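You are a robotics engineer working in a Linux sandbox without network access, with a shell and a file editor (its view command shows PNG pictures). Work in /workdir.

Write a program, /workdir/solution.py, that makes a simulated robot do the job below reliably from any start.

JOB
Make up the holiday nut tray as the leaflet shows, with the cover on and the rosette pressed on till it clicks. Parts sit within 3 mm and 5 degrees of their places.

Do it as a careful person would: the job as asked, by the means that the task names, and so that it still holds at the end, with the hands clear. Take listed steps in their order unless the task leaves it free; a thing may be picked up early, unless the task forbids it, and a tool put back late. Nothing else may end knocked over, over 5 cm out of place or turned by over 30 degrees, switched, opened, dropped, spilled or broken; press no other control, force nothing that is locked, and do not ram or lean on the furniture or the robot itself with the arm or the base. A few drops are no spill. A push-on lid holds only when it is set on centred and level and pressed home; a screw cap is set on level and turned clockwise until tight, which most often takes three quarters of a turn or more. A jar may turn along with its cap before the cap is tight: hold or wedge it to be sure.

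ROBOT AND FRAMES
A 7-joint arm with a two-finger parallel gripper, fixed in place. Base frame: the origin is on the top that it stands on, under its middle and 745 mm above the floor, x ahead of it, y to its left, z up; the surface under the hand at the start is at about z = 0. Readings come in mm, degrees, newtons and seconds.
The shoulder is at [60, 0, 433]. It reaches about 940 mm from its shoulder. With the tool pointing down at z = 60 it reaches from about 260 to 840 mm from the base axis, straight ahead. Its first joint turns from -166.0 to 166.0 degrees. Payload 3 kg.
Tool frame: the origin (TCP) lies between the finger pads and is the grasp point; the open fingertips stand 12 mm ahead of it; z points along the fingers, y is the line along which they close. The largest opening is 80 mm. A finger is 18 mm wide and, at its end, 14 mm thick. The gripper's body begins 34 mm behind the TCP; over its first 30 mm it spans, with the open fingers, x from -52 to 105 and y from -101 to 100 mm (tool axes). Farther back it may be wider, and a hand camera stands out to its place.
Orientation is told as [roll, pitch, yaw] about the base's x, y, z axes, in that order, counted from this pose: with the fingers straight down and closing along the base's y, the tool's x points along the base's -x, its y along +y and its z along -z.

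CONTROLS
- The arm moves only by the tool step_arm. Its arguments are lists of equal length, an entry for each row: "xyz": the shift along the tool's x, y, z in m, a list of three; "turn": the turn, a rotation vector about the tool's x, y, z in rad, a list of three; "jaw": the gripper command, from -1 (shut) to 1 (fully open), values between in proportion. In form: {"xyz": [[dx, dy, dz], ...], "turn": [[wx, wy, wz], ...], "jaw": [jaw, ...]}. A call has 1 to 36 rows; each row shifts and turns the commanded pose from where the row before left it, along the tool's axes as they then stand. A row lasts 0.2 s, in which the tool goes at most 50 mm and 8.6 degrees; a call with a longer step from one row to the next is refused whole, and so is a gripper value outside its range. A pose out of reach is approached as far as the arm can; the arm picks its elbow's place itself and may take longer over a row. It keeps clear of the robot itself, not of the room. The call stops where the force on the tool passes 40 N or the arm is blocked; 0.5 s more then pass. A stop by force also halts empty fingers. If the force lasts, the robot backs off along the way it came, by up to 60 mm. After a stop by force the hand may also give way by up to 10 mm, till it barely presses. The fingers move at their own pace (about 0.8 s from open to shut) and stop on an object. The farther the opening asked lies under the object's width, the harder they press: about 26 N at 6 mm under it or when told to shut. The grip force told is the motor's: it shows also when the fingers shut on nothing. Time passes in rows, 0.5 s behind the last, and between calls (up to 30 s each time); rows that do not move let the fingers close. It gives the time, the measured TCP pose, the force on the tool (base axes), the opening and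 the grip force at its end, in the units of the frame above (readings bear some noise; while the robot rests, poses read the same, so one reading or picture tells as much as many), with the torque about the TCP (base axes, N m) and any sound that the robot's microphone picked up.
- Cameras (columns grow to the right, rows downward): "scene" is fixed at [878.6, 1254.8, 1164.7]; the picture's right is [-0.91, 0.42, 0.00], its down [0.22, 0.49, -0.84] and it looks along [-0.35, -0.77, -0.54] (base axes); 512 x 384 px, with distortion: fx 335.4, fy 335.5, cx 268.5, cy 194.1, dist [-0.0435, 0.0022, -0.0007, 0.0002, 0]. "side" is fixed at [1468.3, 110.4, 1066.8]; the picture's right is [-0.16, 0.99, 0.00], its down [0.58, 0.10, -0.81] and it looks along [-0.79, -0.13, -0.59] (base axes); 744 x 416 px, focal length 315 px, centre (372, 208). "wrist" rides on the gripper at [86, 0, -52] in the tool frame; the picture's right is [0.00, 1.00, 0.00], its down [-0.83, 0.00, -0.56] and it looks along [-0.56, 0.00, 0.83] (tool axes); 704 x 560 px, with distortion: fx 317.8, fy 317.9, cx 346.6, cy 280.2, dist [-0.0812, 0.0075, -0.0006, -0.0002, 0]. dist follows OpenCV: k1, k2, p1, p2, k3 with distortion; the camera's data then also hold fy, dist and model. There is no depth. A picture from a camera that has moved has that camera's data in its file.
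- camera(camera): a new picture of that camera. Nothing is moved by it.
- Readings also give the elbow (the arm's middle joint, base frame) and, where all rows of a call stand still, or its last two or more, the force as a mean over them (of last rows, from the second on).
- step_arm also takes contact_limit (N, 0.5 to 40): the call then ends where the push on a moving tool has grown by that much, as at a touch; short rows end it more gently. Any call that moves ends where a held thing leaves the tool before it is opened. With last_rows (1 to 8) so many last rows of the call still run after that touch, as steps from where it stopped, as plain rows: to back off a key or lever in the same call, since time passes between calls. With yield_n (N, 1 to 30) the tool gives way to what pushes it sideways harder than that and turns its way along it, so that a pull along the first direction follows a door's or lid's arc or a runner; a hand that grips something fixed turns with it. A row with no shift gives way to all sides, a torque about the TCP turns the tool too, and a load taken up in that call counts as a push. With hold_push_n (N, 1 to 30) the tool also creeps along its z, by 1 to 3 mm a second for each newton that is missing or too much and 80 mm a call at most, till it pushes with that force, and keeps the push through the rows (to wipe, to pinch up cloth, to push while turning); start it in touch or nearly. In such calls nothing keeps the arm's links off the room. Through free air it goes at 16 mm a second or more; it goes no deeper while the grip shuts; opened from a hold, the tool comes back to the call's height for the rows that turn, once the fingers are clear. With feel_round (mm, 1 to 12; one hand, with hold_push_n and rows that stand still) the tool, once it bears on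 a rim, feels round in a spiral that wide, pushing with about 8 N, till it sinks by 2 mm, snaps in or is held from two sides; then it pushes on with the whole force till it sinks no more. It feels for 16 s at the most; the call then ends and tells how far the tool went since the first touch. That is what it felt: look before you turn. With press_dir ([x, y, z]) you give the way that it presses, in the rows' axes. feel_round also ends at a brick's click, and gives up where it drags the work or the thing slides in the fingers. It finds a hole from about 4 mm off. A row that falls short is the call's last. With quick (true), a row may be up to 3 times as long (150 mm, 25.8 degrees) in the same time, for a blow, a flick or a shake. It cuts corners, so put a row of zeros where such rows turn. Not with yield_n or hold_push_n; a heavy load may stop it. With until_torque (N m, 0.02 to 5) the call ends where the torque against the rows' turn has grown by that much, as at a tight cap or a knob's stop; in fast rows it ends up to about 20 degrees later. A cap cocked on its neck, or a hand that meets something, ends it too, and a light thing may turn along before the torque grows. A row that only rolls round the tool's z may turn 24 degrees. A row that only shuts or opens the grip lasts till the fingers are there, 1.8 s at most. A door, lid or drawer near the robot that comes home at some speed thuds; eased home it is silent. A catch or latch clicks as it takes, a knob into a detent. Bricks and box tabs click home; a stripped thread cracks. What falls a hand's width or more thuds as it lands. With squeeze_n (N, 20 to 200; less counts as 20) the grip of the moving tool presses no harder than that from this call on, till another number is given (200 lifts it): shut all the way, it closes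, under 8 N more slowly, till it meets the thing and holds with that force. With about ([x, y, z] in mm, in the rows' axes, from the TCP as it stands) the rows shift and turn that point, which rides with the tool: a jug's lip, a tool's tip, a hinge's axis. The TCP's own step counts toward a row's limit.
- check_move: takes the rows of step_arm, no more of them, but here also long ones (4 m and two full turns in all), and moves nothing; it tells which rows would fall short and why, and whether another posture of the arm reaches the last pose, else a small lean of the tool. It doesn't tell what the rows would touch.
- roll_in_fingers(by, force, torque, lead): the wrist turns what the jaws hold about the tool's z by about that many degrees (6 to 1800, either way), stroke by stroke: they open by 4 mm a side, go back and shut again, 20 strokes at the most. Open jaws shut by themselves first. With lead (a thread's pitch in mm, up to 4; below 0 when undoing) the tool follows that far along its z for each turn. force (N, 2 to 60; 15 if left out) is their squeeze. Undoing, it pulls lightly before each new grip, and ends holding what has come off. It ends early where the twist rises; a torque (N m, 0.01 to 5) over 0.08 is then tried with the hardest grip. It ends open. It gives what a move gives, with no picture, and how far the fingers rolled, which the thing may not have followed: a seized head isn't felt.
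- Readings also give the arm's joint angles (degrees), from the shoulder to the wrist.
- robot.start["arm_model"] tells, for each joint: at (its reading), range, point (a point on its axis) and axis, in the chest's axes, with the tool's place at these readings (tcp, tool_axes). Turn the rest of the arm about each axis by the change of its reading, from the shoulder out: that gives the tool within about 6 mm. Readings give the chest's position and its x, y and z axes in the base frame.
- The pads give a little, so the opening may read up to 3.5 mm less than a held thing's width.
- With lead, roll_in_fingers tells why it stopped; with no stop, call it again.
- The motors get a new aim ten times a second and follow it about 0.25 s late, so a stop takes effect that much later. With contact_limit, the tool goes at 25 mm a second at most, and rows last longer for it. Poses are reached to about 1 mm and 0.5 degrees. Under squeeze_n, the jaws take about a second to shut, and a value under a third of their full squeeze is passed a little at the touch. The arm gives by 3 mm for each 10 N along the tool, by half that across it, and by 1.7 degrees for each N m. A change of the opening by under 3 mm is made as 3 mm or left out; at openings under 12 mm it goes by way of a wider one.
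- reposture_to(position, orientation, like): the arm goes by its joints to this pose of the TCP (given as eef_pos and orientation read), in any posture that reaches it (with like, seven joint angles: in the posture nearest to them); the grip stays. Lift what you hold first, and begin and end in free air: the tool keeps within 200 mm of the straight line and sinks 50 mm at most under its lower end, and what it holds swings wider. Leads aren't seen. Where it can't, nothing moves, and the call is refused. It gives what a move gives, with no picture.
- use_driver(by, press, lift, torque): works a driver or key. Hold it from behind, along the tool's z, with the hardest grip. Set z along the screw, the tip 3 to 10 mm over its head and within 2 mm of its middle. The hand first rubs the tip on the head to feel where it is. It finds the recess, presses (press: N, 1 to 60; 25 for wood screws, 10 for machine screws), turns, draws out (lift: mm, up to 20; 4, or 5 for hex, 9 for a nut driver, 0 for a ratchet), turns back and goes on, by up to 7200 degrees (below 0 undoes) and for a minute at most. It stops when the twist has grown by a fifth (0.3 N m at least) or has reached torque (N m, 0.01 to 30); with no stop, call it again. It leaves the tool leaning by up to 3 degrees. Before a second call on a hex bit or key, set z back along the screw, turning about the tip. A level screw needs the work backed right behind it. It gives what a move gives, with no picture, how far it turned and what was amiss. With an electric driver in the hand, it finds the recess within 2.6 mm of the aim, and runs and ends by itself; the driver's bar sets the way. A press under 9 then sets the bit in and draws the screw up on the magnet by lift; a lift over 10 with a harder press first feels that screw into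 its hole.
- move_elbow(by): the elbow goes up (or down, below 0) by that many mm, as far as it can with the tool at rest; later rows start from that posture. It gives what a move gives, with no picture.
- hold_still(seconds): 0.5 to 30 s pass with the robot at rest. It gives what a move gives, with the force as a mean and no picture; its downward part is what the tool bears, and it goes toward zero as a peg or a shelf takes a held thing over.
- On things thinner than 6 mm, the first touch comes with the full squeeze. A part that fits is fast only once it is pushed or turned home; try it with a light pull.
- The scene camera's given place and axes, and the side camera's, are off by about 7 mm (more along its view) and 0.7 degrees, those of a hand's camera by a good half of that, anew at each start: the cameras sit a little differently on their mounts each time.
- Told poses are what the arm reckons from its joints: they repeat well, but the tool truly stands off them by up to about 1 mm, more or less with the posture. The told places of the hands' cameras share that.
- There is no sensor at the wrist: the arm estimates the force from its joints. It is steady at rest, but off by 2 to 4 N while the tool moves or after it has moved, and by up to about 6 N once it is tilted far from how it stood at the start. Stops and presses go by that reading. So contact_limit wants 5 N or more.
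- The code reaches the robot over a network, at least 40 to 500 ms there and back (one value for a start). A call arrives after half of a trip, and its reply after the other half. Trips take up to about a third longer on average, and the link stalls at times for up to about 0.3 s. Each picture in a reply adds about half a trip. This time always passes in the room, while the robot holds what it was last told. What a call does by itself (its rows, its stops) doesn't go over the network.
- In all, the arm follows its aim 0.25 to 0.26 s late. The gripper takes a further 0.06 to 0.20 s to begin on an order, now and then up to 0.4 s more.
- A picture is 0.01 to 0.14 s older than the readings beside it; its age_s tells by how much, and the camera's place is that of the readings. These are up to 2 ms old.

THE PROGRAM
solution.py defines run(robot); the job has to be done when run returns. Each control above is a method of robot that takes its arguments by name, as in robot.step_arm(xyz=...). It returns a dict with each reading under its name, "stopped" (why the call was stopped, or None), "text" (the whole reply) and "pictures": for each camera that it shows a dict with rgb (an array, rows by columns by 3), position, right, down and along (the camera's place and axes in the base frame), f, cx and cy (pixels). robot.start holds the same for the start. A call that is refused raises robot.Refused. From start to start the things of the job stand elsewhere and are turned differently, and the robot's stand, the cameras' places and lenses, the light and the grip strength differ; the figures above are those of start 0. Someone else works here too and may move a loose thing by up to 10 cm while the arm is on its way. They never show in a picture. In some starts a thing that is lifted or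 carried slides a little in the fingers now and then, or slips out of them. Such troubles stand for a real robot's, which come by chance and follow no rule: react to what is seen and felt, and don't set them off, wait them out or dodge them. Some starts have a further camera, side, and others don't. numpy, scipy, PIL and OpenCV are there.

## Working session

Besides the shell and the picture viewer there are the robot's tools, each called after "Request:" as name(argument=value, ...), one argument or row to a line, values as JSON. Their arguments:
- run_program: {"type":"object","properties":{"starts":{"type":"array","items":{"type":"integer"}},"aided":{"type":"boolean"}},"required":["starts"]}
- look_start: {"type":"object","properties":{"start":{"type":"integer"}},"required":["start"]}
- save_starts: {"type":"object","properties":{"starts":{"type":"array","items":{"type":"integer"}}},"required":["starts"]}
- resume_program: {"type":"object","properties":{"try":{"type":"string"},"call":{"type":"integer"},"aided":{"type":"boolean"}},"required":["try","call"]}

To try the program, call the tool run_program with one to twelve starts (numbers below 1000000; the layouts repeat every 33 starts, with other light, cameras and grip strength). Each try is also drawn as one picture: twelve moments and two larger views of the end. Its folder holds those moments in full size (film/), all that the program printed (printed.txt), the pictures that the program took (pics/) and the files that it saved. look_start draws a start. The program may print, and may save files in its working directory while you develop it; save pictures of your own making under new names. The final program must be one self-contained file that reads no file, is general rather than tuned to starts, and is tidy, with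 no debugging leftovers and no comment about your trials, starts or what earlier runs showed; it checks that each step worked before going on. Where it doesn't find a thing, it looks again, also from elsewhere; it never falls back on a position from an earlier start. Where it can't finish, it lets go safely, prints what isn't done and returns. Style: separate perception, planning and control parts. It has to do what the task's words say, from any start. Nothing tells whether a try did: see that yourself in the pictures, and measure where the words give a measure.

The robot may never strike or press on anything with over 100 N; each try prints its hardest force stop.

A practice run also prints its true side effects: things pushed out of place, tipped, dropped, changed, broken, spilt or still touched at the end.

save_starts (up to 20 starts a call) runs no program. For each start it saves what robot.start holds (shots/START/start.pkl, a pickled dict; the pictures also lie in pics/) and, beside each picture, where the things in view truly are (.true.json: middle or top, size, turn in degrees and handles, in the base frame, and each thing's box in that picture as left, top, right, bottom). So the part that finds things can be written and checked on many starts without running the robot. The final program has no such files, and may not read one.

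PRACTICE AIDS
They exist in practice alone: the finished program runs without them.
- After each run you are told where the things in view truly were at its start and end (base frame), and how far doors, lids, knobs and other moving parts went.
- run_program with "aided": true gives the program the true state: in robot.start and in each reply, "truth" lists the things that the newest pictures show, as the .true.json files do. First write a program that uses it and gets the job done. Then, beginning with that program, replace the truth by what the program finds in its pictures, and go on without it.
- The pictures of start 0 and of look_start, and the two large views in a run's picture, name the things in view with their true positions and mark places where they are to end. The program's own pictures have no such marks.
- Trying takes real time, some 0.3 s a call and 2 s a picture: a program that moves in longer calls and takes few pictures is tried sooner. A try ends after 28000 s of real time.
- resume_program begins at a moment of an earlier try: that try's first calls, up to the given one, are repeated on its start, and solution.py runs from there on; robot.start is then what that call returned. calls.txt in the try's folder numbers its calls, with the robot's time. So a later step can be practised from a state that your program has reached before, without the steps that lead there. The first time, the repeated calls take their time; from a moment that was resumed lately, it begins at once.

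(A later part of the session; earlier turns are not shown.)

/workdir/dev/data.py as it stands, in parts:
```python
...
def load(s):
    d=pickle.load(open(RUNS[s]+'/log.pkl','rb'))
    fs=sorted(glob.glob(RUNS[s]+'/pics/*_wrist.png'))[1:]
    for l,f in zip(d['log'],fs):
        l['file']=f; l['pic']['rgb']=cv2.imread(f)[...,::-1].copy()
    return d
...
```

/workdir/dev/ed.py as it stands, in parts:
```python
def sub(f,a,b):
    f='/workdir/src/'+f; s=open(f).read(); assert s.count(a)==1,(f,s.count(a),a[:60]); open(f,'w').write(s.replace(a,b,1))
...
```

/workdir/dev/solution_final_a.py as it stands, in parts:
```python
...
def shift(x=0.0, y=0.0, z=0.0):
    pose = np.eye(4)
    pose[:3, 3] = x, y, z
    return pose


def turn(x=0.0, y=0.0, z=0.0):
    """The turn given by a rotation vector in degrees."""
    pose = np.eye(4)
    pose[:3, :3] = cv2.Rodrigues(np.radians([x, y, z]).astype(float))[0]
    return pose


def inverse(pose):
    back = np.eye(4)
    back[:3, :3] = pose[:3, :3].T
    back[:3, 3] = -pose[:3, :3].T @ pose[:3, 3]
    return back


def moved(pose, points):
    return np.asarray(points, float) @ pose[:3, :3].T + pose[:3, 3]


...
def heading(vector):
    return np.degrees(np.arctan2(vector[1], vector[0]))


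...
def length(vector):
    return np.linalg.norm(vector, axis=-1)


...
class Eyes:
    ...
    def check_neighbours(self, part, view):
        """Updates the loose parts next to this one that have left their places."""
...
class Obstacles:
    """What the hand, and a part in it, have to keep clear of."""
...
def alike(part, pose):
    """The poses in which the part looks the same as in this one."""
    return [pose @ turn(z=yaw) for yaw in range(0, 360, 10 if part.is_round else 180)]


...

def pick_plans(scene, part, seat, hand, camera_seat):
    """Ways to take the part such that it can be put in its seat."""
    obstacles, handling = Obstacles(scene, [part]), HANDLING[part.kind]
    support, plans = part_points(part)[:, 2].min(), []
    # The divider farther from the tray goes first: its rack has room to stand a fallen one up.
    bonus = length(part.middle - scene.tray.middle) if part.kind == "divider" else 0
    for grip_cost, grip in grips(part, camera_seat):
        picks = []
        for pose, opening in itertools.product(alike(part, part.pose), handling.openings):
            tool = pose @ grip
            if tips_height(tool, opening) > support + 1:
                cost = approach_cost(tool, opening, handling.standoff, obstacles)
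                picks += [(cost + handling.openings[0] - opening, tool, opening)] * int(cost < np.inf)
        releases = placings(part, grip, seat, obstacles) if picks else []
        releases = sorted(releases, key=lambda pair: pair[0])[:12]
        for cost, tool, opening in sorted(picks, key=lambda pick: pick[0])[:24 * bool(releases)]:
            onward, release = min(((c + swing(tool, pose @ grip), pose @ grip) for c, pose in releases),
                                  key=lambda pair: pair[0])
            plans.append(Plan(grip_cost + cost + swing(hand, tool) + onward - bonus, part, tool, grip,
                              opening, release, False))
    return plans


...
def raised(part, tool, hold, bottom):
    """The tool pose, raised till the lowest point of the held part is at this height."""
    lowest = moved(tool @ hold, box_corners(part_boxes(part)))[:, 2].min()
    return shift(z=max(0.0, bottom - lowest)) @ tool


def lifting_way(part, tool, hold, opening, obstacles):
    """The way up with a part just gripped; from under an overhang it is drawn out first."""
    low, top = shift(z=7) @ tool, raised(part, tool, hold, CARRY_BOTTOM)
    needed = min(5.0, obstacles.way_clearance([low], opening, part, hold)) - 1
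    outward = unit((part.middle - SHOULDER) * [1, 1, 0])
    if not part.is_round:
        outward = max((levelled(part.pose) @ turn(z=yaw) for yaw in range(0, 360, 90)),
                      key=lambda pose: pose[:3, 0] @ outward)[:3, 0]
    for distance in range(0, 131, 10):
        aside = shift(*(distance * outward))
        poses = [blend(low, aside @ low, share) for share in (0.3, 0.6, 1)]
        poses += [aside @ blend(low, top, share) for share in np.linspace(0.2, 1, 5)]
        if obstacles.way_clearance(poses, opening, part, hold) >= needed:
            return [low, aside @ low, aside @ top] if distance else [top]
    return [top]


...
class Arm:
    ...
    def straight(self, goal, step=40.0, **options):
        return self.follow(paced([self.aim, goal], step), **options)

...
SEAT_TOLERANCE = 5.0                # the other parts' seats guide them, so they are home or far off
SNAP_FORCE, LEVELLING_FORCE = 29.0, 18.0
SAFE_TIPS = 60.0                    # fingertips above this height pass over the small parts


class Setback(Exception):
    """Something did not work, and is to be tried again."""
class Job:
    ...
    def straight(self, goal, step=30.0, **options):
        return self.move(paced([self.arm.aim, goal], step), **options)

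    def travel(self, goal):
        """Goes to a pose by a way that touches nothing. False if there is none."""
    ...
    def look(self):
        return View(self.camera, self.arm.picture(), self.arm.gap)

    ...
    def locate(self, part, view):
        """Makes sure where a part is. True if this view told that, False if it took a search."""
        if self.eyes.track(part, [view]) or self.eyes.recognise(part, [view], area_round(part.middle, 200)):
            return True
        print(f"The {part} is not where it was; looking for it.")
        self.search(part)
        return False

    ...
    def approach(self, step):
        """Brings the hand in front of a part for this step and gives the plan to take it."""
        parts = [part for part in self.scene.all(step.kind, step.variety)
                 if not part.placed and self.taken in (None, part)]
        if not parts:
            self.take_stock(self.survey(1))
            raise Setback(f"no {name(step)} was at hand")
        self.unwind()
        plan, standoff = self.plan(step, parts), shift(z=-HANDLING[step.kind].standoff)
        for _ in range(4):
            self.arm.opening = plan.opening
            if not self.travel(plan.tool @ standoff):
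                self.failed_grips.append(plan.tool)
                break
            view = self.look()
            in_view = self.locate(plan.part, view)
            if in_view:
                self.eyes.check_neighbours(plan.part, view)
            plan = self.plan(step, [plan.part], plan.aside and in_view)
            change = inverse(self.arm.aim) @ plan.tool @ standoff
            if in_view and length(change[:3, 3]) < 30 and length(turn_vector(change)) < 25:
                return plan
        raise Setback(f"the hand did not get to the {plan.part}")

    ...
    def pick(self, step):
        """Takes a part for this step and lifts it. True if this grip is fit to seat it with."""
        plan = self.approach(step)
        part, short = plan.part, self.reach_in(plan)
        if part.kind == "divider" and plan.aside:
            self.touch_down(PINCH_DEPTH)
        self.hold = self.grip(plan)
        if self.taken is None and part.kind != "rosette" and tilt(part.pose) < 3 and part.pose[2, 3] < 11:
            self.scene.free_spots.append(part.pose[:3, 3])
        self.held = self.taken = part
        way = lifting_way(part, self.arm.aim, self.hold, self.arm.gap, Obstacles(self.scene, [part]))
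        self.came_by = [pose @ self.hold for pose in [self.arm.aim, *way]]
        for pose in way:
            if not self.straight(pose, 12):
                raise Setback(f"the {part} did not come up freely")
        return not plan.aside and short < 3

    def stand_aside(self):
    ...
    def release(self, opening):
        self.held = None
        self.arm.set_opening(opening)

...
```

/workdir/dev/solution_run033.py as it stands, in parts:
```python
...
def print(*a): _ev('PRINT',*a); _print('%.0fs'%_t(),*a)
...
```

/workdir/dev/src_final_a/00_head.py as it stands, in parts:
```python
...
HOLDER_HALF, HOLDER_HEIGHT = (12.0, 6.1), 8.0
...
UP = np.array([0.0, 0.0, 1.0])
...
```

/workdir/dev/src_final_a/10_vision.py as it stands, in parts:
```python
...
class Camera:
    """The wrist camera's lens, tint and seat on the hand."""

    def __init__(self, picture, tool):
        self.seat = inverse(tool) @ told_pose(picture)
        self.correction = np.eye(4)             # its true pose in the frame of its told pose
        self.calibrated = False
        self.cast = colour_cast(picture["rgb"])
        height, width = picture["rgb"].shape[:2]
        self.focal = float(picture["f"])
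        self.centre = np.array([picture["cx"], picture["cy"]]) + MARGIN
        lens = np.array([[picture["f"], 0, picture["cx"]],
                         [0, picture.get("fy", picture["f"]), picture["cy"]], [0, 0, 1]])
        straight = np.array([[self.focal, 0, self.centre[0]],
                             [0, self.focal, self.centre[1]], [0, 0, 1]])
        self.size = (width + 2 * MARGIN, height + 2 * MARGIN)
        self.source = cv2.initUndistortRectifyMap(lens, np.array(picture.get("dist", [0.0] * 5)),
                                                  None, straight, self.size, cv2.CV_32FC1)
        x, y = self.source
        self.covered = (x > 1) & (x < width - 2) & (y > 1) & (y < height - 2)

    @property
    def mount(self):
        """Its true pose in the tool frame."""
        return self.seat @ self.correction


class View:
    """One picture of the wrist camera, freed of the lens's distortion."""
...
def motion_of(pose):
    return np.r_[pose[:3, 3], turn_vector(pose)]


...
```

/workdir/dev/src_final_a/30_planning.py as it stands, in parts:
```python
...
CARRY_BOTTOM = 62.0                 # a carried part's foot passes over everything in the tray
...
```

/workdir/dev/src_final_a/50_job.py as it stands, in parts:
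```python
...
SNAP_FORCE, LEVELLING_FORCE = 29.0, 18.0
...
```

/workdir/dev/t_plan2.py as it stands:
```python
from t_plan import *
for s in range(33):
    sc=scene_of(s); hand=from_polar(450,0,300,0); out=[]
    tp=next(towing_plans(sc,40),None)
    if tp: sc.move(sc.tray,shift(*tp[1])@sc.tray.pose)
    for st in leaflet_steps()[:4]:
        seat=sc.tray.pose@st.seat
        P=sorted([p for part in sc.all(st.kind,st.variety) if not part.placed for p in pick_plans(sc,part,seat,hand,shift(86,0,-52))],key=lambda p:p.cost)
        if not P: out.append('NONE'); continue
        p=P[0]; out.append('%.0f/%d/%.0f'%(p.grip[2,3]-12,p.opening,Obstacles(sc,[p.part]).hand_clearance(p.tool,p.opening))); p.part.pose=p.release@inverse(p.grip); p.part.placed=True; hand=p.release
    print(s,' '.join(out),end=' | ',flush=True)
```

```bash
cd /workdir; cat src/25_eyes.py; cat dev/rl.py; cat sum ev
```

```text
# =============================================================================
# Perception: keeping track of the scene
# =============================================================================

WORK_AREA = ((-250, -750), (1050, 750))

# By how many mm and degrees, along and about its own axes, a part may be off in the fingers.
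HOLD_SPREAD = {"divider": (3, 1, 0.5, 0.1, 3, 1), "cup": (0.8, 1, 5, 1, 12, 0.01),
               "cover": (2, 2, 2, 3, 3, 4), "rosette": (0.8, 1, 3, 2, 8, 0.01)}
# And by how many it may be off its seat after it was put there.
SEAT_SPREAD = {"divider": (0.01, 0.3, 6, 0.01, 3, 0.15), "cup": (5, 5, 0.6, 2, 2, 0.01),
               "cover": (3, 3, 5, 2, 2, 2), "rosette": (0.6, 0.6, 4, 3, 3, 0.01)}
# How a divider stands in the frame of its seat when its notches or one of its ends have caught.
CAUGHT_DIVIDER = [shift(z=11), shift(z=11) @ turn(y=7), shift(z=11) @ turn(y=-7)]
# The heights at which a part that was moved or dropped is looked for standing.
FLOORS = {"divider": (), "cup": (BOARD_TOP,), "rosette": (BOARD_TOP,), "cover": (5, 20, TRAY_TOP, 50)}


def hides(block, eye, points):
    """Whether the box round a block stands between the eye and any of the points."""
    rays = points - eye
    bounds = np.array([block.min(axis=0), block.max(axis=0)]) - eye
    shares = bounds[:, None] / np.where(rays == 0, 1e-9, rays)
    enter, leave = shares.min(axis=0).max(axis=1), shares.max(axis=0).min(axis=1)
    return bool(np.any((enter < leave) & (enter < 0.98) & (leave > 0)))


def is_good(part, fit):
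    """Whether a fit shows the part. Of a cup on its side the mouth tells little."""
    return fit.quality >= GOOD_FIT[part.kind] or (part.kind == "cup" and tilt(fit.pose) > 45
                                                  and fit.scores[0] > 0.65)


def area_round(point, reach):
    return point[:2] - reach, point[:2] + reach


class Eyes:
    """Keeps the scene up to date from pictures of the wrist camera."""

    def __init__(self, camera, scene):
        self.camera, self.scene = camera, scene

    def sights(self, views, part):
        """The views, each with the pixels in which nothing hides this part, or the cover's knob."""
        points = moved(part.pose, part_blocks(part)[0]) if part.kind == "cover" else part_points(part)
        sights = []
        for view in views:
            covers = list(BASE_BLOCKS)
            for other in self.scene.parts:
                if other is not part:
                    back = inverse(other.pose)
                    eye, local = moved(back, view.pose[:3, 3]), moved(back, points)
                    covers += [moved(other.pose, block) for block in part_blocks(other)
                               if hides(block, eye, local)]
            sights.append((view, view.clear(covers)))
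        return sights

    def fit(self, part, views, slack=6):
        sights = self.sights(views, part)
        if part.kind == "tray":
            cups = [other for other in self.scene.parts if other.kind == "cup" and other.placed]
            if len(cups) < 9:
                return fit_part(part, levelled(part.pose), sights, slack)
            return fit_part(part, levelled(part.pose), [(view, view.clear()) for view in views], slack,
                            shape=full_tray_looks(part, cups))
        if part.placed and part.kind == "cover":
            return fit_part(part, levelled(part.pose, TRAY_FLOOR), sights, slack, 0.1, 0.2,
                            looks(part.kind, part.variety, True))
        if part.kind == "divider":      # from above its height does not show
            pose = levelled(part.pose, BOARD_TOP) if part.is_racked else part.pose
            whole = fit_part(part, pose, sights, slack, 0.2, 0.3)
            if part.is_racked or part.has_fallen:
                return whole
            return fit_part(part, whole.pose, sights, 2, 0.2, 0.3, looks(part.kind, part.variety, True))
        fit = fit_part(part, part.pose, sights, slack)
        floor = min((0, BOARD_TOP, TRAY_FLOOR), key=lambda z: abs(z - fit.pose[2, 3]))
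        if part.is_round and tilt(fit.pose) < 10 and abs(floor - fit.pose[2, 3]) < 4:
            standing = fit_part(part, levelled(fit.pose, floor), sights, 4, 0.1, 0.3)
            if standing.quality > fit.quality - 0.08:
                return standing
        return fit

    def track(self, part, views, slack=6):
        """Refines a part's pose. False if the pictures do not show it there."""
        fit = self.fit(part, views, slack)
        in_sight = fit.shown > 0.2 or (fit.shown > 0.08 and fit.quality > 0.75 and max(fit.doubt[:2]) < 0.9)
        lined_up = part.is_racked and fit.scores[0] > 0.9      # a divider's ends may mirror the board
        if not ((is_good(part, fit) or lined_up) and in_sight):
            return False
        self.scene.move(part, fit.pose)
        return True

    def seat_error(self, part, seat, views):
        """How far the pictures show a part to be off its seat; infinite if it is nowhere near."""
        seat = seat if part.is_round else nearest_alike(seat, part.pose)
        sights = self.sights(views, part)
        least = 0.7 if part.kind == "divider" else 0.85 * GOOD_FIT[part.kind]
        for start in [np.eye(4)] + (CAUGHT_DIVIDER if part.kind == "divider" else []):
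            fit = Fit(looks(part.kind, part.variety, True), seat @ start, sights,
                      SEAT_SPREAD[part.kind], (5, 3.5, 2.5, 1.5, 0.5), PIVOT[part.kind])
            if fit.quality >= least and fit.shown >= 0.1:
                break
        else:
            return np.inf
        sunk = max(0.0, (seat - fit.pose)[2, 3])        # no part lies lower than its seat
        part.pose = shift(z=sunk) @ fit.pose
        if part.kind != "cup":
            points = box_corners(part_boxes(part))
            return length(moved(part.pose, points) - moved(seat, points)).max()
        if tilt(part.pose) > 4 or abs(part.pose[2, 3] - TRAY_FLOOR) > 2.5:
            return np.inf
        part.pose = levelled(part.pose @ shift(z=PIVOT["cup"]), TRAY_FLOOR)
        return length((part.pose - seat)[:2, 3])

    def is_free(self, part, middle):
        """Whether a part can be at this point: not within another one or behind the leaflet."""
        if self.scene.leaflet is not None:
            sheet, width = self.scene.leaflet
            along, behind, _ = moved(inverse(levelled(sheet)), middle)
            if abs(along) < width / 2 and behind > 0:
                return False
        for other in self.scene.parts:
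            if other is part or other.kind == "tray":
                continue
            if other.kind == "cover":
                distance = length(moved(other.pose, [0, 0, KNOB_TOP - 8]) - middle)
            else:
                distance = box_distance(part_boxes(other), moved(inverse(other.pose), [middle]))[0]
            if distance < (2 if part.kind == "divider" else 10) + 6 * (part.kind == other.kind):
                return False
        return True

    def take_stock(self, views):
        """Adds the missing parts that the pictures show. Gives the spots where one might be."""
        sights, doubtful = [(view, view.clear()) for view in views], []
        for kind, varieties in (("cup", ["red", "blue", "green", "purple"]), ("cup", ["white"]),
                                ("divider", DIVIDER_LENGTH), ("cover", [""]), ("rosette", [""])):
            missing = [variety for variety in varieties if (kind, variety) in self.scene.missing()]
            for variety, fit in candidates(kind, missing, sights, WORK_AREA) if missing and sights else []:
                part = Part(kind, variety, fit.pose)
                if (kind, variety) in self.scene.missing() and self.is_free(part, part.middle):
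                    if is_good(part, fit):
                        self.scene.parts.append(part)
                        self.scene.racks += [levelled(part.pose, BOARD_TOP)] * (kind == "divider")
                    else:
                        doubtful.append((fit.quality, part.middle))
        return [spot for quality, spot in sorted(doubtful, key=lambda pair: -pair[0]) if quality > 0.25]

    def recognise(self, part, views, area):
        """Looks in an area for a part that is no longer where it was."""
        sights = [(view, view.clear()) for view in views]
        if not sights:
            return False
        if part.kind == "tray":
            pose = find_tray(sights, area)
            if pose is not None:
                self.scene.move(part, nearest_alike(pose, part.pose))
            return pose is not None and self.track(part, views)

        def credible(fit):
            probes = [(x, 0, part.height / 2) for x in ((-70, 70) if part.kind == "divider" else (0,))]
            return (is_good(part, fit) and fit.shown > 0.3
                    and any(self.is_free(part, point) for point in moved(fit.pose, probes)))

        fits = [fit for floor in FLOORS[part.kind]
                for _, fit in candidates(part.kind, [part.variety], sights, area, floor) if credible(fit)]
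        if part.is_round and len(views) > 1 and all(fit.quality < 0.75 for fit in fits):
            fits += filter(credible, fallen_fits(part, sights, area, functools.partial(self.is_free, part)))
        if part.kind == "divider" and len(views) > 1:
            fits += filter(credible, loose_divider_fits(part, sights, area))
        if fits:
            pose = max(fits, key=lambda fit: fit.quality).pose
            part.pose = pose if part.is_round else nearest_alike(pose, part.pose)
        return bool(fits)

    def check_neighbours(self, part, view):
        """Updates the loose parts next to this one that have left their places."""
        for other in self.scene.parts:
            if other is not part and not other.placed and other.is_round \
                    and length(other.middle - part.middle) < 160:
                fit = self.fit(other, [view])
                if fit.shown > 0.5 and fit.quality < 0.7 * GOOD_FIT[other.kind]:
                    self.recognise(other, [view], area_round(other.middle, 140))

    def in_hand(self, part, view):
        """The fit of the held part. It may have slid; that it has swung too takes clear evidence."""
        sights, spread = [(view, view.clear(()))], np.array(HOLD_SPREAD[part.kind])
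        pivot = moved(inverse(part.pose), view.tool[:3, 3])[2]

        def fitted(swung, spread, shape=looks(part.kind, part.variety)):
            start = view.tool @ turn(y=swung) @ inverse(view.tool) @ part.pose
            return Fit(shape, start, sights, spread, (7, 5, 3.5, 2.5, 1.5, 0.5), pivot)

        unswung = spread * [1, 1, 1, 1, 1 if part.kind == "cover" else 0.02, 1]
        slid = fitted(0, unswung)
        if part.kind == "divider":      # seen edge on, its swing does not show
            return max(slid, fitted(0, unswung, glancing_looks(part.variety)), key=lambda fit: fit.scores[0])
        if slid.quality > 0.8:
            return slid
        swung = max((fitted(angle, spread) for angle in (0, 12, -12, 25, -25)), key=lambda fit: fit.quality)
        return swung if swung.quality > max(0.65, slid.quality + 0.15) else slid


def nearest_alike(pose, other):
    """The pose or its half turn, whichever is turned more like the other."""
    return pose if pose[:3, 0] @ other[:3, 0] > 0 else pose @ turn(z=180)
from env import *
class Run:
    def __init__(s,name):
        s.dir=sorted(glob.glob(f'/workdir/runs/*{name}'))[-1]; s.log=pickle.load(open(s.dir+'/log.pkl','rb')); s.cam=None
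        s.v={v['n']:v for v in s.log['views']}
    def file(s,n): return sorted(glob.glob(s.dir+'/pics/*_wrist.png'),key=lambda f:int(f.split('/')[-1].split('_')[0]))[1:][list(s.v).index(n)]
    def at(s,n):
        r=s.v[n]; pic=dict(r['pic'],rgb=cv2.imread(s.file(n))[...,::-1].copy())
        if s.cam is None:
            s.cam=Camera(pic,r['pose']); s.cam.seat,s.cam.cast,s.cam.correction,s.cam.calibrated=s.log['seat'],s.log['cast'],s.log['correction'],True
        sc=Scene(); sc.leaflet=r['leaflet']; sc.held=None
        for k,v,pose,placed,held in r['parts']:
            p=Part(k,v,pose.copy()); p.placed=placed; sc.parts.append(p)
            if k=='tray': sc.tray=p
            if held: sc.held=p
        r0=next((r for r in s.v.values() if sum(p[0]=='divider' for p in r['parts'])==4),None); sc.racks=[levelled(p[2],BOARD_TOP) for p in r0['parts'] if p[0]=='divider'] if r0 else []
        return View(s.cam,pic,r['gap']),sc,Eyes(s.cam,sc)
    def truth(s,n): return truth_parts(s.v[n]['truth'] or [])
    def calls(s,a,b):
        for n,name,kw,r in s.log['calls']:
            if a<=n<=b: print(n,r['time'],kw.get('xyz'),{k:v for k,v in kw.items() if k not in('xyz','turn','jaw')},r['eef_pos'],r['orientation'],'F',r['contact_force'],'T',r['ft_torque'],'gap',r['finger_gap'],(r['stopped'] or '')[:60],r.get('heard') or '')
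def nearest(sc,kind,point): return min((p for p in sc.parts if p.kind==kind),key=lambda p:length(p.middle-point))
#!/usr/bin/env python3
import sys,glob,re
for d in sorted(glob.glob('/workdir/runs/%s*'%sys.argv[1])):
    try: L=open(d+'/events.txt').read().split('\n')
    except Exception: print(d,'no events'); continue
    print('==',d.split('/')[-1],'layout',int(d.split('start')[-1])%33,L[-2][:8])
    for l in L:
        l=re.sub(r'\s+',' ',l.replace(', ',',')); l=re.sub(r'\.0([\],])',r'\1',l)
        e=re.search(r'err\[([^]]*)\]',l); big=e and max(abs(float(x)) for x in e.group(1).split(','))>2.4
        q=re.search(r' q(\d\.\d+)',l); low=q and float(q.group(1))<0.62
        sl=re.search(r'slid \[([^]]*)\]',l); slid=sl and max(abs(float(x)) for x in sl.group(1).split(','))>4.5
        si=re.search(r'SITS \w* ?\w+ (inf|\d+\.\d)',l); si=si and float(si.group(1))>1.6
        if re.search('passed its|blocked|left the|thud|crack|ASIDE|recognise|NUDGE|POSTURE|REFUSED|stock False',l) or big or low or slid or si: print('  ',l[:int(sys.argv[2]) if len(sys.argv)>2 else 150])
#!/bin/bash
# ev RUN t0 t1 [exclude]
awk -v a=$2 -v b=$3 '$1>=a && $1<=b' $(ls -d /workdir/runs/*$1 | tail -1)/events.txt | grep -v -E "${4:-XXXX}" | sed 's/, /,/g; s/\.0\([],]\)/\1/g; s/-0\([],]\)/0\1/g; s/  */ /g; s/would fall short: row [0-9,]*/short/; s/ heard None//; s/stopped in //' | cut -c1-${W:-170}
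```

```bash
cd /workdir; ls runs/035_start113/pics | head -70 | tr '\n' ' '; python3 - <<'E'
import json,glob,numpy as np
fs=sorted(glob.glob('/workdir/runs/035_start113/pics/*wrist.json'),key=lambda f:int(f.split('/')[-1].split('_')[0]))
for f in fs[15:34]:
    j=json.load(open(f)); print(f.split('/')[-1],np.round(j['position']),np.round(j['along'],2),np.round(j['right'],2))
E
```

```text
000_scene.json 000_scene.png 000_side.json 000_side.png 000_wrist.json 000_wrist.png 005_wrist.json 005_wrist.png 008_wrist.json 008_wrist.png 012_wrist.json 012_wrist.png 015_wrist.json 015_wrist.png 019_wrist.json 019_wrist.png 022_wrist.json 022_wrist.png 026_wrist.json 026_wrist.png 029_wrist.json 029_wrist.png 033_wrist.json 033_wrist.png 036_wrist.json 036_wrist.png 040_wrist.json 040_wrist.png 044_wrist.json 044_wrist.png 047_wrist.json 047_wrist.png 051_wrist.json 051_wrist.png 056_wrist.json 056_wrist.png 064_wrist.json 064_wrist.png 069_wrist.json 069_wrist.png 079_wrist.json 079_wrist.png 092_wrist.json 092_wrist.png 096_wrist.json 096_wrist.png 102_wrist.json 102_wrist.png 107_wrist.json 107_wrist.png 113_wrist.json 113_wrist.png 119_wrist.json 119_wrist.png 126_wrist.json 126_wrist.png 130_wrist.json 130_wrist.png 136_wrist.json 136_wrist.png 142_wrist.json 142_wrist.png 149_wrist.json 149_wrist.png 153_wrist.json 153_wrist.png 159_wrist.json 159_wrist.png 166_wrist.json 166_wrist.png 056_wrist.json [ 227. -168.  166.] [ 0.39 -0.41 -0.83] [0.73 0.69 0.  ]
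064_wrist.json [ 240. -182.  183.] [ 0.38 -0.41 -0.83] [0.73 0.69 0.  ]
069_wrist.json [319.  21. 186.] [ 0.4  -0.4  -0.83] [ 0.71  0.7  -0.  ]
079_wrist.json [ 343. -145.  131.] [-0.41 -0.39 -0.83] [ 0.69 -0.73 -0.  ]
092_wrist.json [ 230. -137.  247.] [ 0.18 -0.4  -0.9 ] [ 0.91  0.42 -0.  ]
096_wrist.json [277.   9. 175.] [ 0.47 -0.48 -0.74] [ 0.71  0.7  -0.  ]
102_wrist.json [328. -41. 193.] [ 0.4  -0.4  -0.83] [0.71 0.7  0.  ]
107_wrist.json [277.  10. 175.] [ 0.47 -0.48 -0.74] [ 0.71  0.71 -0.  ]
113_wrist.json [328. -42. 193.] [ 0.4  -0.4  -0.83] [ 0.71  0.71 -0.  ]
119_wrist.json [277.  11. 176.] [ 0.47 -0.48 -0.74] [ 0.71  0.71 -0.01]
126_wrist.json [328. -42. 193.] [ 0.4  -0.4  -0.83] [0.71 0.71 0.  ]
130_wrist.json [276.   9. 175.] [ 0.48 -0.48 -0.74] [0.71 0.71 0.  ]
136_wrist.json [327. -42. 193.] [ 0.4  -0.4  -0.83] [ 0.71  0.71 -0.  ]
142_wrist.json [277.  10. 175.] [ 0.48 -0.48 -0.74] [0.71 0.71 0.  ]
149_wrist.json [328. -42. 192.] [ 0.4  -0.4  -0.83] [0.71 0.71 0.  ]
153_wrist.json [278.  10. 176.] [ 0.47 -0.47 -0.74] [0.71 0.71 0.  ]
159_wrist.json [328. -42. 193.] [ 0.4  -0.4  -0.83] [ 0.71  0.71 -0.  ]
166_wrist.json [278.   9. 175.] [ 0.47 -0.47 -0.74] [0.71 0.71 0.  ]
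172_wrist.json [328. -42. 193.] [ 0.4  -0.4  -0.83] [ 0.71  0.71 -0.  ]
```

```bash
cd /workdir/dev; cat > t_weight.py <<'E'
import pickle,glob,numpy as np,collections
out=collections.defaultdict(list)
for d in sorted(glob.glob('/workdir/runs/0[23][0-9]_start*')):
    try: L=pickle.load(open(d+'/log.pkl','rb'))
    except Exception: continue
    C=L['calls']
    for i,(n,name,kw,r) in enumerate(C[:-2]):
        if 'squeeze_n' in kw and i>0:
            nx=C[i+1][3]; 
            if nx['eef_pos'][2]-r['eef_pos'][2]<20 or nx['finger_gap']<1: continue
            g=r['finger_gap']; k='div' if g<6 else 'cover' if g<19 else 'fall' if g<25 else 'round'
            out[k].append((C[i-1][3]['contact_force'][2],r['contact_force'][2],nx['contact_force'][2],C[i+2][3]['contact_force'][2],d.split('/')[-1],n))
for k,v in out.items():
    a=np.array([x[:4] for x in v]); print(k,len(a))
    for nm,x in (('before grip',a[:,0]),('after grip',a[:,1]),('after lift',a[:,2]),('next',a[:,3]),('lift-before',a[:,2]-a[:,0])):
        print('  ',nm,np.round(np.percentile(x,[0,1,5,50,95,99,100]),1))
E
python3 t_weight.py; cat ../runs/036_start118/printed.txt | head -40; cat ../runs/036_start118/solution.py | head -40
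```

```text
div 238
   before grip [-2.  -1.7 -1.3  0.4  2.2  3.1  3.7]
   after grip [-2.4 -2.  -1.2  0.5  2.5  3.7  4.6]
   after lift [-3.8 -3.6 -2.4 -0.9  0.5  1.3  1.8]
   next [-4.  -3.1 -2.3 -0.3  1.3  2.   3.2]
   lift-before [-5.1 -4.1 -3.4 -1.3  0.7  1.6  1.9]
round 306
   before grip [-2.6 -2.1 -1.3  0.6  2.1  2.9  3.6]
   after grip [-2.5 -1.8 -1.3  0.6  2.4  3.1  3.8]
   after lift [-4.2 -3.3 -2.8 -0.9  0.9  1.6  1.9]
   next [-3.3 -2.3 -1.7 -0.3  1.3  1.8  2.5]
   lift-before [-5.2 -4.3 -3.5 -1.5  0.8  1.5  1.9]
cover 28
   before grip [-0.9 -0.8 -0.7  0.4  2.5  2.7  2.7]
   after grip [-1.1 -1.1 -0.9  1.1  3.1  3.8  4. ]
   after lift [-3.5 -3.5 -3.4 -2.  -0.4  0.2  0.3]
   next [-4.2 -4.  -3.5 -1.5  0.3  2.3  3. ]
   lift-before [-5.7 -5.7 -5.3 -2.6 -0.3 -0.2 -0.1]
fall 13
   before grip [-1.  -0.9 -0.5  0.6  1.3  1.4  1.4]
   after grip [-0.2 -0.2 -0.   0.9  4.1  4.6  4.7]
   after lift [-2.6 -2.6 -2.5 -1.1  0.9  1.2  1.3]
   next [-2.3 -2.2 -1.9 -1.1  1.2  1.8  1.9]
   lift-before [-2.8 -2.8 -2.7 -1.7 -0.   0.2  0.2]
[397.8, -58.1, 30.8] [-11.8, 0.0, 135.0] 2.5 [-1.3, -0.7, -0.8] [-0.2, 0.06, -0.02]
[('long divider', [395.0, -52.0, 19.0], 9), ('long divider', [369.0, -78.0, 19.0], 0)]
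[397.4, -57.3, 31.9] [-11.7, 0.0, 134.9] gap 2.3 F [-0.4, 0.5, -5.9] T [-0.26, 0.08, -0.07] None None
[396.9, -58.4, 35.1] [-11.7, 0.0, 135.0] gap 2.5 F [-0.5, 0.3, -6.5] T [-0.21, 0.14, -0.03] None None
[('long divider', [394.0, -52.0, 24.0], 9), ('long divider', [368.0, -78.0, 24.0], 1)]
[396.8, -58.4, 37.9] [-11.6, 0.0, 135.0] gap 2.3 F [-0.1, 1.4, -7.3] T [-0.33, 0.16, -0.11] None None
[396.3, -58.9, 40.7] [-11.7, 0.0, 135.0] gap 2.3 F [0.5, 1.4, -7.4] T [-0.28, 0.27, -0.04] None None
[('long divider', [393.0, -53.0, 29.0], 8), ('long divider', [367.0, -79.0, 30.0], 2)]
[395.1, -59.8, 45.5] [-11.8, 0.0, 134.9] gap 2.5 F [0.6, -0.1, -7.1] T [-0.21, 0.3, 0.01] None None
[395.0, -59.5, 48.5] [-11.9, 0.0, 134.9] gap 2.5 F [0.7, 1.0, -7.5] T [-0.14, 0.12, -0.03] None None
[394.4, -61.0, 50.8] [-12.0, 0.0, 134.9] gap 2.5 F [-1.4, -1.1, -6.5] T [-0.11, 0.13, -0.1] None None
[('long divider', [391.0, -55.0, 39.0], 7), ('long divider', [366.0, -81.0, 40.0], 4)]
import numpy as np
def run(robot):
    s=robot.start; print(s['eef_pos'],s['orientation'],s['finger_gap'],s['contact_force'],s['ft_torque'])
    def show(r): print(r['eef_pos'],r['orientation'],'gap',r['finger_gap'],'F',r['contact_force'],'T',r['ft_torque'],r['stopped'],r.get('heard'))
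    def truth():
        T=robot.camera(camera='wrist').get('truth') or []
        print([(t['name'],t['centre'],t['tilt']) for t in T if 'long' in t['name'] or 'board' in t['name']])
    truth()
    for i in range(7):
        show(robot.step_arm(xyz=[[0,0,-.001]]*3,turn=[[0,0,0]]*3,jaw=[-1]*3))
        if i in (1,3,6): truth()
```

```bash
cd /workdir; sed -n 50,90p runs/035_start118/calls.txt | tr '\n' ';'; head -12 runs/035_start118/printed.txt; ls runs/036_start118/pics runs/036_start118
```

```text
50 87.2 s step_arm;51 88.4 s step_arm;52 90.8 s step_arm;53 90.9 s camera;54 91.8 s check_move;55 91.9 s check_move;56 94.1 s step_arm;57 94.2 s camera;58 95.0 s check_move;59 96.7 s step_arm;60 101.1 s step_arm;61 102.1 s step_arm;62 103.6 s step_arm;63 105.4 s step_arm;64 105.5 s check_move;65 112.5 s step_arm;66 112.6 s camera;67 112.8 s check_move;68 116.5 s step_arm;69 116.5 s camera;70 116.8 s check_move;71 120.4 s step_arm;72 120.5 s camera;73 122.2 s check_move;74 122.4 s check_move;75 127.6 s step_arm;76 127.7 s camera;77 128.4 s check_move;78 130.0 s step_arm;79 134.0 s step_arm;80 135.0 s step_arm;81 137.0 s step_arm;82 137.2 s check_move;83 140.8 s step_arm;84 140.9 s camera;85 141.5 s check_move;86 145.2 s step_arm;87 145.3 s camera;88 145.5 s check_move;89 149.2 s step_arm;90 149.2 s camera;Setback: the long divider slipped out of the fingers.
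The tray is not where it was; looking for it.
Setback: the tray was not found.
The tray is not where it was; looking for it.
Setback: the tray was not found.
The tray is not where it was; looking for it.
Setback: the tray was not found.
The tray is not where it was; looking for it.
Setback: the tray was not found.
The tray is not where it was; looking for it.
Setback: the tray was not found.
The tray is not where it was; looking for it.
runs/036_start118:
calls.txt
film
film.png
pics
printed.txt
solution.py

runs/036_start118/pics:
100_wrist.json
100_wrist.png
103_wrist.json
103_wrist.png
106_wrist.json
106_wrist.png
111_wrist.json
111_wrist.png
```

```bash
cd /workdir; cat > solution.py <<'E'
import numpy as np
def run(robot):
    s=robot.start; print(s['eef_pos'],s['orientation'],s['finger_gap'],s['contact_force'],s['ft_torque'])
    def show(r): print(r['eef_pos'],r['orientation'],'gap',r['finger_gap'],'F',r['contact_force'],'T',r['ft_torque'],r['stopped'],r.get('heard')); return r
    def truth():
        T=robot.camera(camera='wrist').get('truth') or []
        print([(t['name'],t['centre'],t['tilt'],t['yaw']) for t in T if 'long' in t['name'] or 'board' in t['name']])
    truth()
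    for i in range(4):
        r=show(robot.step_arm(xyz=[[0,0,0]]*3,turn=[[-np.radians(1),0,0]]*3,jaw=[-1]*3,about=[0,0,19]))
        truth()
        if abs(r['orientation'][0])>13: print('wrong way'); return
    for i in range(5):
        show(robot.step_arm(xyz=[[0,0,-.001]]*3,turn=[[0,0,0]]*3,jaw=[-1]*3))
        if i in (1,4): truth()
E
```

```text
(no output)
```

Request:
resume_program(
  try="035_start118",
  call=80,
  aided=true,
)

```text
start 118: the program ran to its end; ended at 147 s after 16 calls; force stops 0; side effects: nt long0 is still touched; picture: runs/037_start118/film.png
truly, at the start (base frame, mm): marble tray middle [253.0, -174.0, 18.0], turned -134.0 degrees; long divider middle [393.0, -54.0, 19.0], turned -45.0 degrees; short divider middle [169.0, -327.0, 19.0], turned -45.0 degrees; long divider middle [366.0, -81.0, 19.0], turned -45.0 degrees; short divider middle [142.0, -354.0, 19.0], turned -45.0 degrees; hazelnut cup middle [499.0, 52.0, 27.0], turned -135.0 degrees; chickpea cup middle [460.0, 193.0, 27.0], turned 151.0 degrees; pistachio cup middle [489.0, -81.0, 27.0], turned 121.0 degrees; raisin cup middle [359.0, 45.0, 27.0], turned -61.0 degrees; turkish delight cup middle [634.0, 60.0, 27.0], turned -148.0 degrees; raisin cup middle [569.0, 26.0, 27.0], turned -62.0 degrees; pistachio cup middle [536.0, 143.0, 27.0], turned 96.0 degrees; chickpea cup middle [445.0, 11.0, 27.0], turned 132.0 degrees; hazelnut cup middle [345.0, 200.0, 19.0], turned 91.0 degrees; tray cover middle [11.0, -436.0, 42.0], turned -135.0 degrees; rosette middle [2.0, -236.0, 14.0], turned 45.0 degrees
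truly, at the end (base frame, mm): marble tray middle [271.0, -191.0, 18.0], turned -134.0 degrees; long divider middle [396.0, -50.0, 35.0], turned -45.0 degrees; short divider middle [169.0, -327.0, 19.0], turned -45.0 degrees; long divider middle [370.0, -77.0, 19.0], turned -45.0 degrees; short divider middle [142.0, -354.0, 19.0], turned -45.0 degrees; hazelnut cup middle [503.0, 56.0, 27.0], turned -135.0 degrees; chickpea cup middle [463.0, 196.0, 27.0], turned 151.0 degrees; pistachio cup middle [493.0, -77.0, 27.0], turned 121.0 degrees; raisin cup middle [363.0, 49.0, 27.0], turned -61.0 degrees; turkish delight cup middle [638.0, 64.0, 27.0], turned -148.0 degrees; raisin cup middle [572.0, 29.0, 27.0], turned -62.0 degrees; pistachio cup middle [539.0, 147.0, 27.0], turned 96.0 degrees; chickpea cup middle [448.0, 14.0, 27.0], turned 132.0 degrees; hazelnut cup middle [345.0, 200.0, 19.0], turned 91.0 degrees; tray cover middle [11.0, -436.0, 42.0], turned -135.0 degrees; parts board middle [471.0, 24.0, 8.0], turned -135.0 degrees
[397.8, -58.1, 30.8] [-11.8, 0.0, 135.0] 2.5 [-1.3, -0.7, -0.8] [-0.2, 0.06, -0.02]
[('long divider', [395.0, -52.0, 19.0], 9, -45.0), ('long divider', [369.0, -78.0, 19.0], 0, -45.0), ('parts board', [470.0, 23.0, 8.0], 0, -135.0)]
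[398.8, -56.8, 31.2] [-9.4, 0.1, 135.0] gap 2.3 F [0.1, 1.1, 0.0] T [-0.2, -0.05, 0.01] None None
[('long divider', [395.0, -51.0, 20.0], 9, -45.0), ('long divider', [370.0, -77.0, 19.0], 0, -45.0), ('parts board', [471.0, 24.0, 8.0], 0, -135.0)]
[399.6, -56.3, 32.1] [-6.3, 0.3, 134.8] gap 2.3 F [-0.5, 1.2, 0.4] T [-0.12, -0.04, -0.06] None None
[('long divider', [396.0, -50.0, 20.0], 6, -45.0), ('long divider', [370.0, -77.0, 19.0], 0, -45.0), ('parts board', [471.0, 24.0, 8.0], 0, -135.0)]
[400.2, -55.8, 31.5] [-3.2, 0.1, 134.8] gap 2.3 F [0.5, 0.6, 0.8] T [-0.09, 0.04, 0.04] None None
[('long divider', [396.0, -50.0, 20.0], 3, -45.0), ('long divider', [370.0, -77.0, 19.0], 0, -45.0), ('parts board', [471.0, 24.0, 8.0], 0, -135.0)]
[400.9, -54.7, 31.6] [-0.3, 0.2, 135.3] gap 2.3 F [-0.4, -0.2, 0.1] T [-0.02, -0.07, -0.07] None None
[('long divider', [396.0, -50.0, 20.0], 0, -45.0), ('long divider', [370.0, -77.0, 19.0], 0, -45.0), ('parts board', [471.0, 24.0, 8.0], 0, -135.0)]
[400.8, -54.5, 33.9] [-0.3, 0.2, 135.3] gap 2.3 F [0.3, 0.0, -0.7] T [-0.06, 0.03, -0.07] None None
[400.5, -54.6, 37.5] [-0.3, 0.2, 135.3] gap 2.8 F [0.8, -0.1, 0.5] T [0.03, 0.11, -0.02] None None
[('long divider', [396.0, -50.0, 26.0], 0, -45.0), ('long divider', [370.0, -77.0, 19.0], 0, -45.0), ('parts board', [471.0, 24.0, 8.0], 0, -135.0)]
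[400.2, -54.6, 40.7] [-0.3, 0.2, 135.3] gap 2.3 F [0.1, 0.2, -1.0] T [0.01, 0.04, -0.09] None None
[400.6, -54.6, 43.1] [-0.3, 0.2, 135.3] gap 2.3 F [-0.2, 0.9, -1.2] T [-0.11, 0.06, -0.02] None None
[400.5, -54.8, 46.3] [-0.3, 0.2, 135.3] gap 2.3 F [-0.7, 1.0, -1.3] T [-0.07, -0.02, 0.01] None None
[('long divider', [396.0, -50.0, 35.0], 0, -45.0), ('long divider', [370.0, -77.0, 19.0], 0, -45.0), ('parts board', [471.0, 24.0, 8.0], 0, -135.0)]
```

```bash
cd /workdir/dev; cat ed.py; cat > e1.py <<'E'
from ed import *
sub(P,'''def pick_plans(scene, part, seat, hand, camera_seat):''','''def stance(part):
    """The pose in which the fingers are to take a part. A divider that leans in its slots is set upright."""
    if part.kind != "divider":
        return part.pose
    lengthwise, pivot = part.pose[:3, 0], HOLDER_HEIGHT / 2
    return (shift(*moved(part.pose, pivot * UP)) @ turn(z=heading(lengthwise))
            @ turn(y=np.degrees(np.arcsin(-lengthwise[2]))) @ shift(z=-pivot))


def pick_plans(scene, part, seat, hand, camera_seat):''')
sub(P,'''itertools.product(alike(part, part.pose), handling.openings):
            tool = pose @ grip''','''itertools.product(alike(part, stance(part)), handling.openings):
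            tool = pose @ grip''')
sub(P,'''    """The way up with a part just gripped; from under an overhang it is drawn out first."""''',
 '''    """The way up with a part just gripped: a little, then out from under an overhang, then the rest."""''')
sub(P,'''            return [low, aside @ low, aside @ top] if distance else [top]
    return [top]''','''            return [low, aside @ low, aside @ top] if distance else [low, top]
    return [low, top]''')
sub(P,'''    low, top = shift(z=7) @ tool, raised(part, tool, hold, CARRY_BOTTOM)''','''    low = shift(z=7) @ tool
    top = raised(part, low, hold, CARRY_BOTTOM)''')
sub(C,'''    @property
    def posture(self):''','''    @property
    def load(self):
        """The weight that hangs on the tool."""
        return -self.state["contact_force"][2]

    @property
    def posture(self):''')
sub(J,'''SNAP_FORCE, LEVELLING_FORCE = 29.0, 18.0
''','''SNAP_FORCE, LEVELLING_FORCE = 29.0, 18.0
OVERWEIGHT = 4.8                    # no part of the job reads as heavy as this (N)
''')
sub(J,'''        way = lifting_way(part, self.arm.aim, self.hold, self.arm.gap, Obstacles(self.scene, [part]))
        self.came_by = [pose @ self.hold for pose in [self.arm.aim, *way]]
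        for pose in way:
            if not self.straight(pose, 12):
                raise Setback(f"the {part} did not come up freely")
        return not plan.aside and short < 3
''','''        self.lift(plan)
        return not plan.aside and short < 3

    def lift(self, plan):
        """Lifts the part just gripped. It is let go again if something else comes up with it."""
        part, gripped, idle = self.held, self.arm.aim, self.arm.load
        way = lifting_way(part, gripped, self.hold, self.arm.gap, Obstacles(self.scene, [part]))
        self.came_by = [pose @ self.hold for pose in [gripped, *way]]
        for pose in way:
            arrived = self.straight(pose, 12)
            if pose is way[0] and self.arm.load > max(OVERWEIGHT, idle + 3):
                self.straight(gripped, 2)
                self.release(plan.opening)
                self.failed_grips.append(plan.tool)
                raise Setback(f"the {part} is stuck to something")
            if not arrived:
                raise Setback(f"the {part} did not come up freely")
''')
sub(J,'''        for _ in range(4):
            self.arm.opening = plan.opening
            if not self.travel(plan.tool @ standoff):
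                self.failed_grips.append(plan.tool)
                break
            view = self.look()
            in_view = self.locate(plan.part, view)
            if in_view:
                self.eyes.check_neighbours(plan.part, view)
            plan =''','''        for looks_taken in range(5):
            self.arm.opening = plan.opening
            if not self.travel(plan.tool @ standoff):
                self.failed_grips.append(plan.tool)
                break
            view, expected = self.look(), stance(plan.part)
            in_view = self.locate(plan.part, view)
            if in_view:
                self.eyes.check_neighbours(plan.part, view)
                found = stance(plan.part)
                if looks_taken > 1 and length(motion_of(inverse(expected) @ found)) < 6:
                    return plan._replace(tool=found @ inverse(expected) @ plan.tool)    # no more wavering
            plan =''')
E
python3 e1.py; grep -n "def motion_of" -A6 ../src/10_vision.py; cd ..; ./mk
```

```text
def sub(f,a,b):
    f='/workdir/src/'+f; s=open(f).read(); assert s.count(a)==1,(f,s.count(a),a[:60]); open(f,'w').write(s.replace(a,b,1))
def cut(f,start,end,new):
    f='/workdir/src/'+f; s=open(f).read(); i=s.index(start); j=s.index(end,i) if end else len(s); open(f,'w').write(s[:i]+new+s[j:])
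H,V,D,E,P,C,J='00_head.py 10_vision.py 20_detect.py 25_eyes.py 30_planning.py 40_control.py 50_job.py'.split()
276:def motion_of(pose):
277-    return np.r_[pose[:3, 3], turn_vector(pose)]
278-
279-
280-def robust_step(slopes, offsets, strength, prior, spread):
281-    """The step that explains most of the offsets, and how closely it is known."""
282-    step = np.zeros(len(spread))
2539 lines
```

```bash
cd /workdir; cd dev; timeout 550 python3 t_plan2.py 2>&1 | tail -8 | cut -c1-200
```

```text
0 5/16/10 5/24/19 5/24/6 5/24/6 | 1 5/16/9 5/24/13 5/16/6 5/24/6 | 2 5/16/9 6/24/11 5/16/6 5/24/6 | 3 5/16/10 5/24/13 5/16/6 5/24/6 | 4 5/16/10 5/24/13 5/16/6 5/24/6 | 5 5/16/10 5/16/7 5/16/6 5/24/6 |
```

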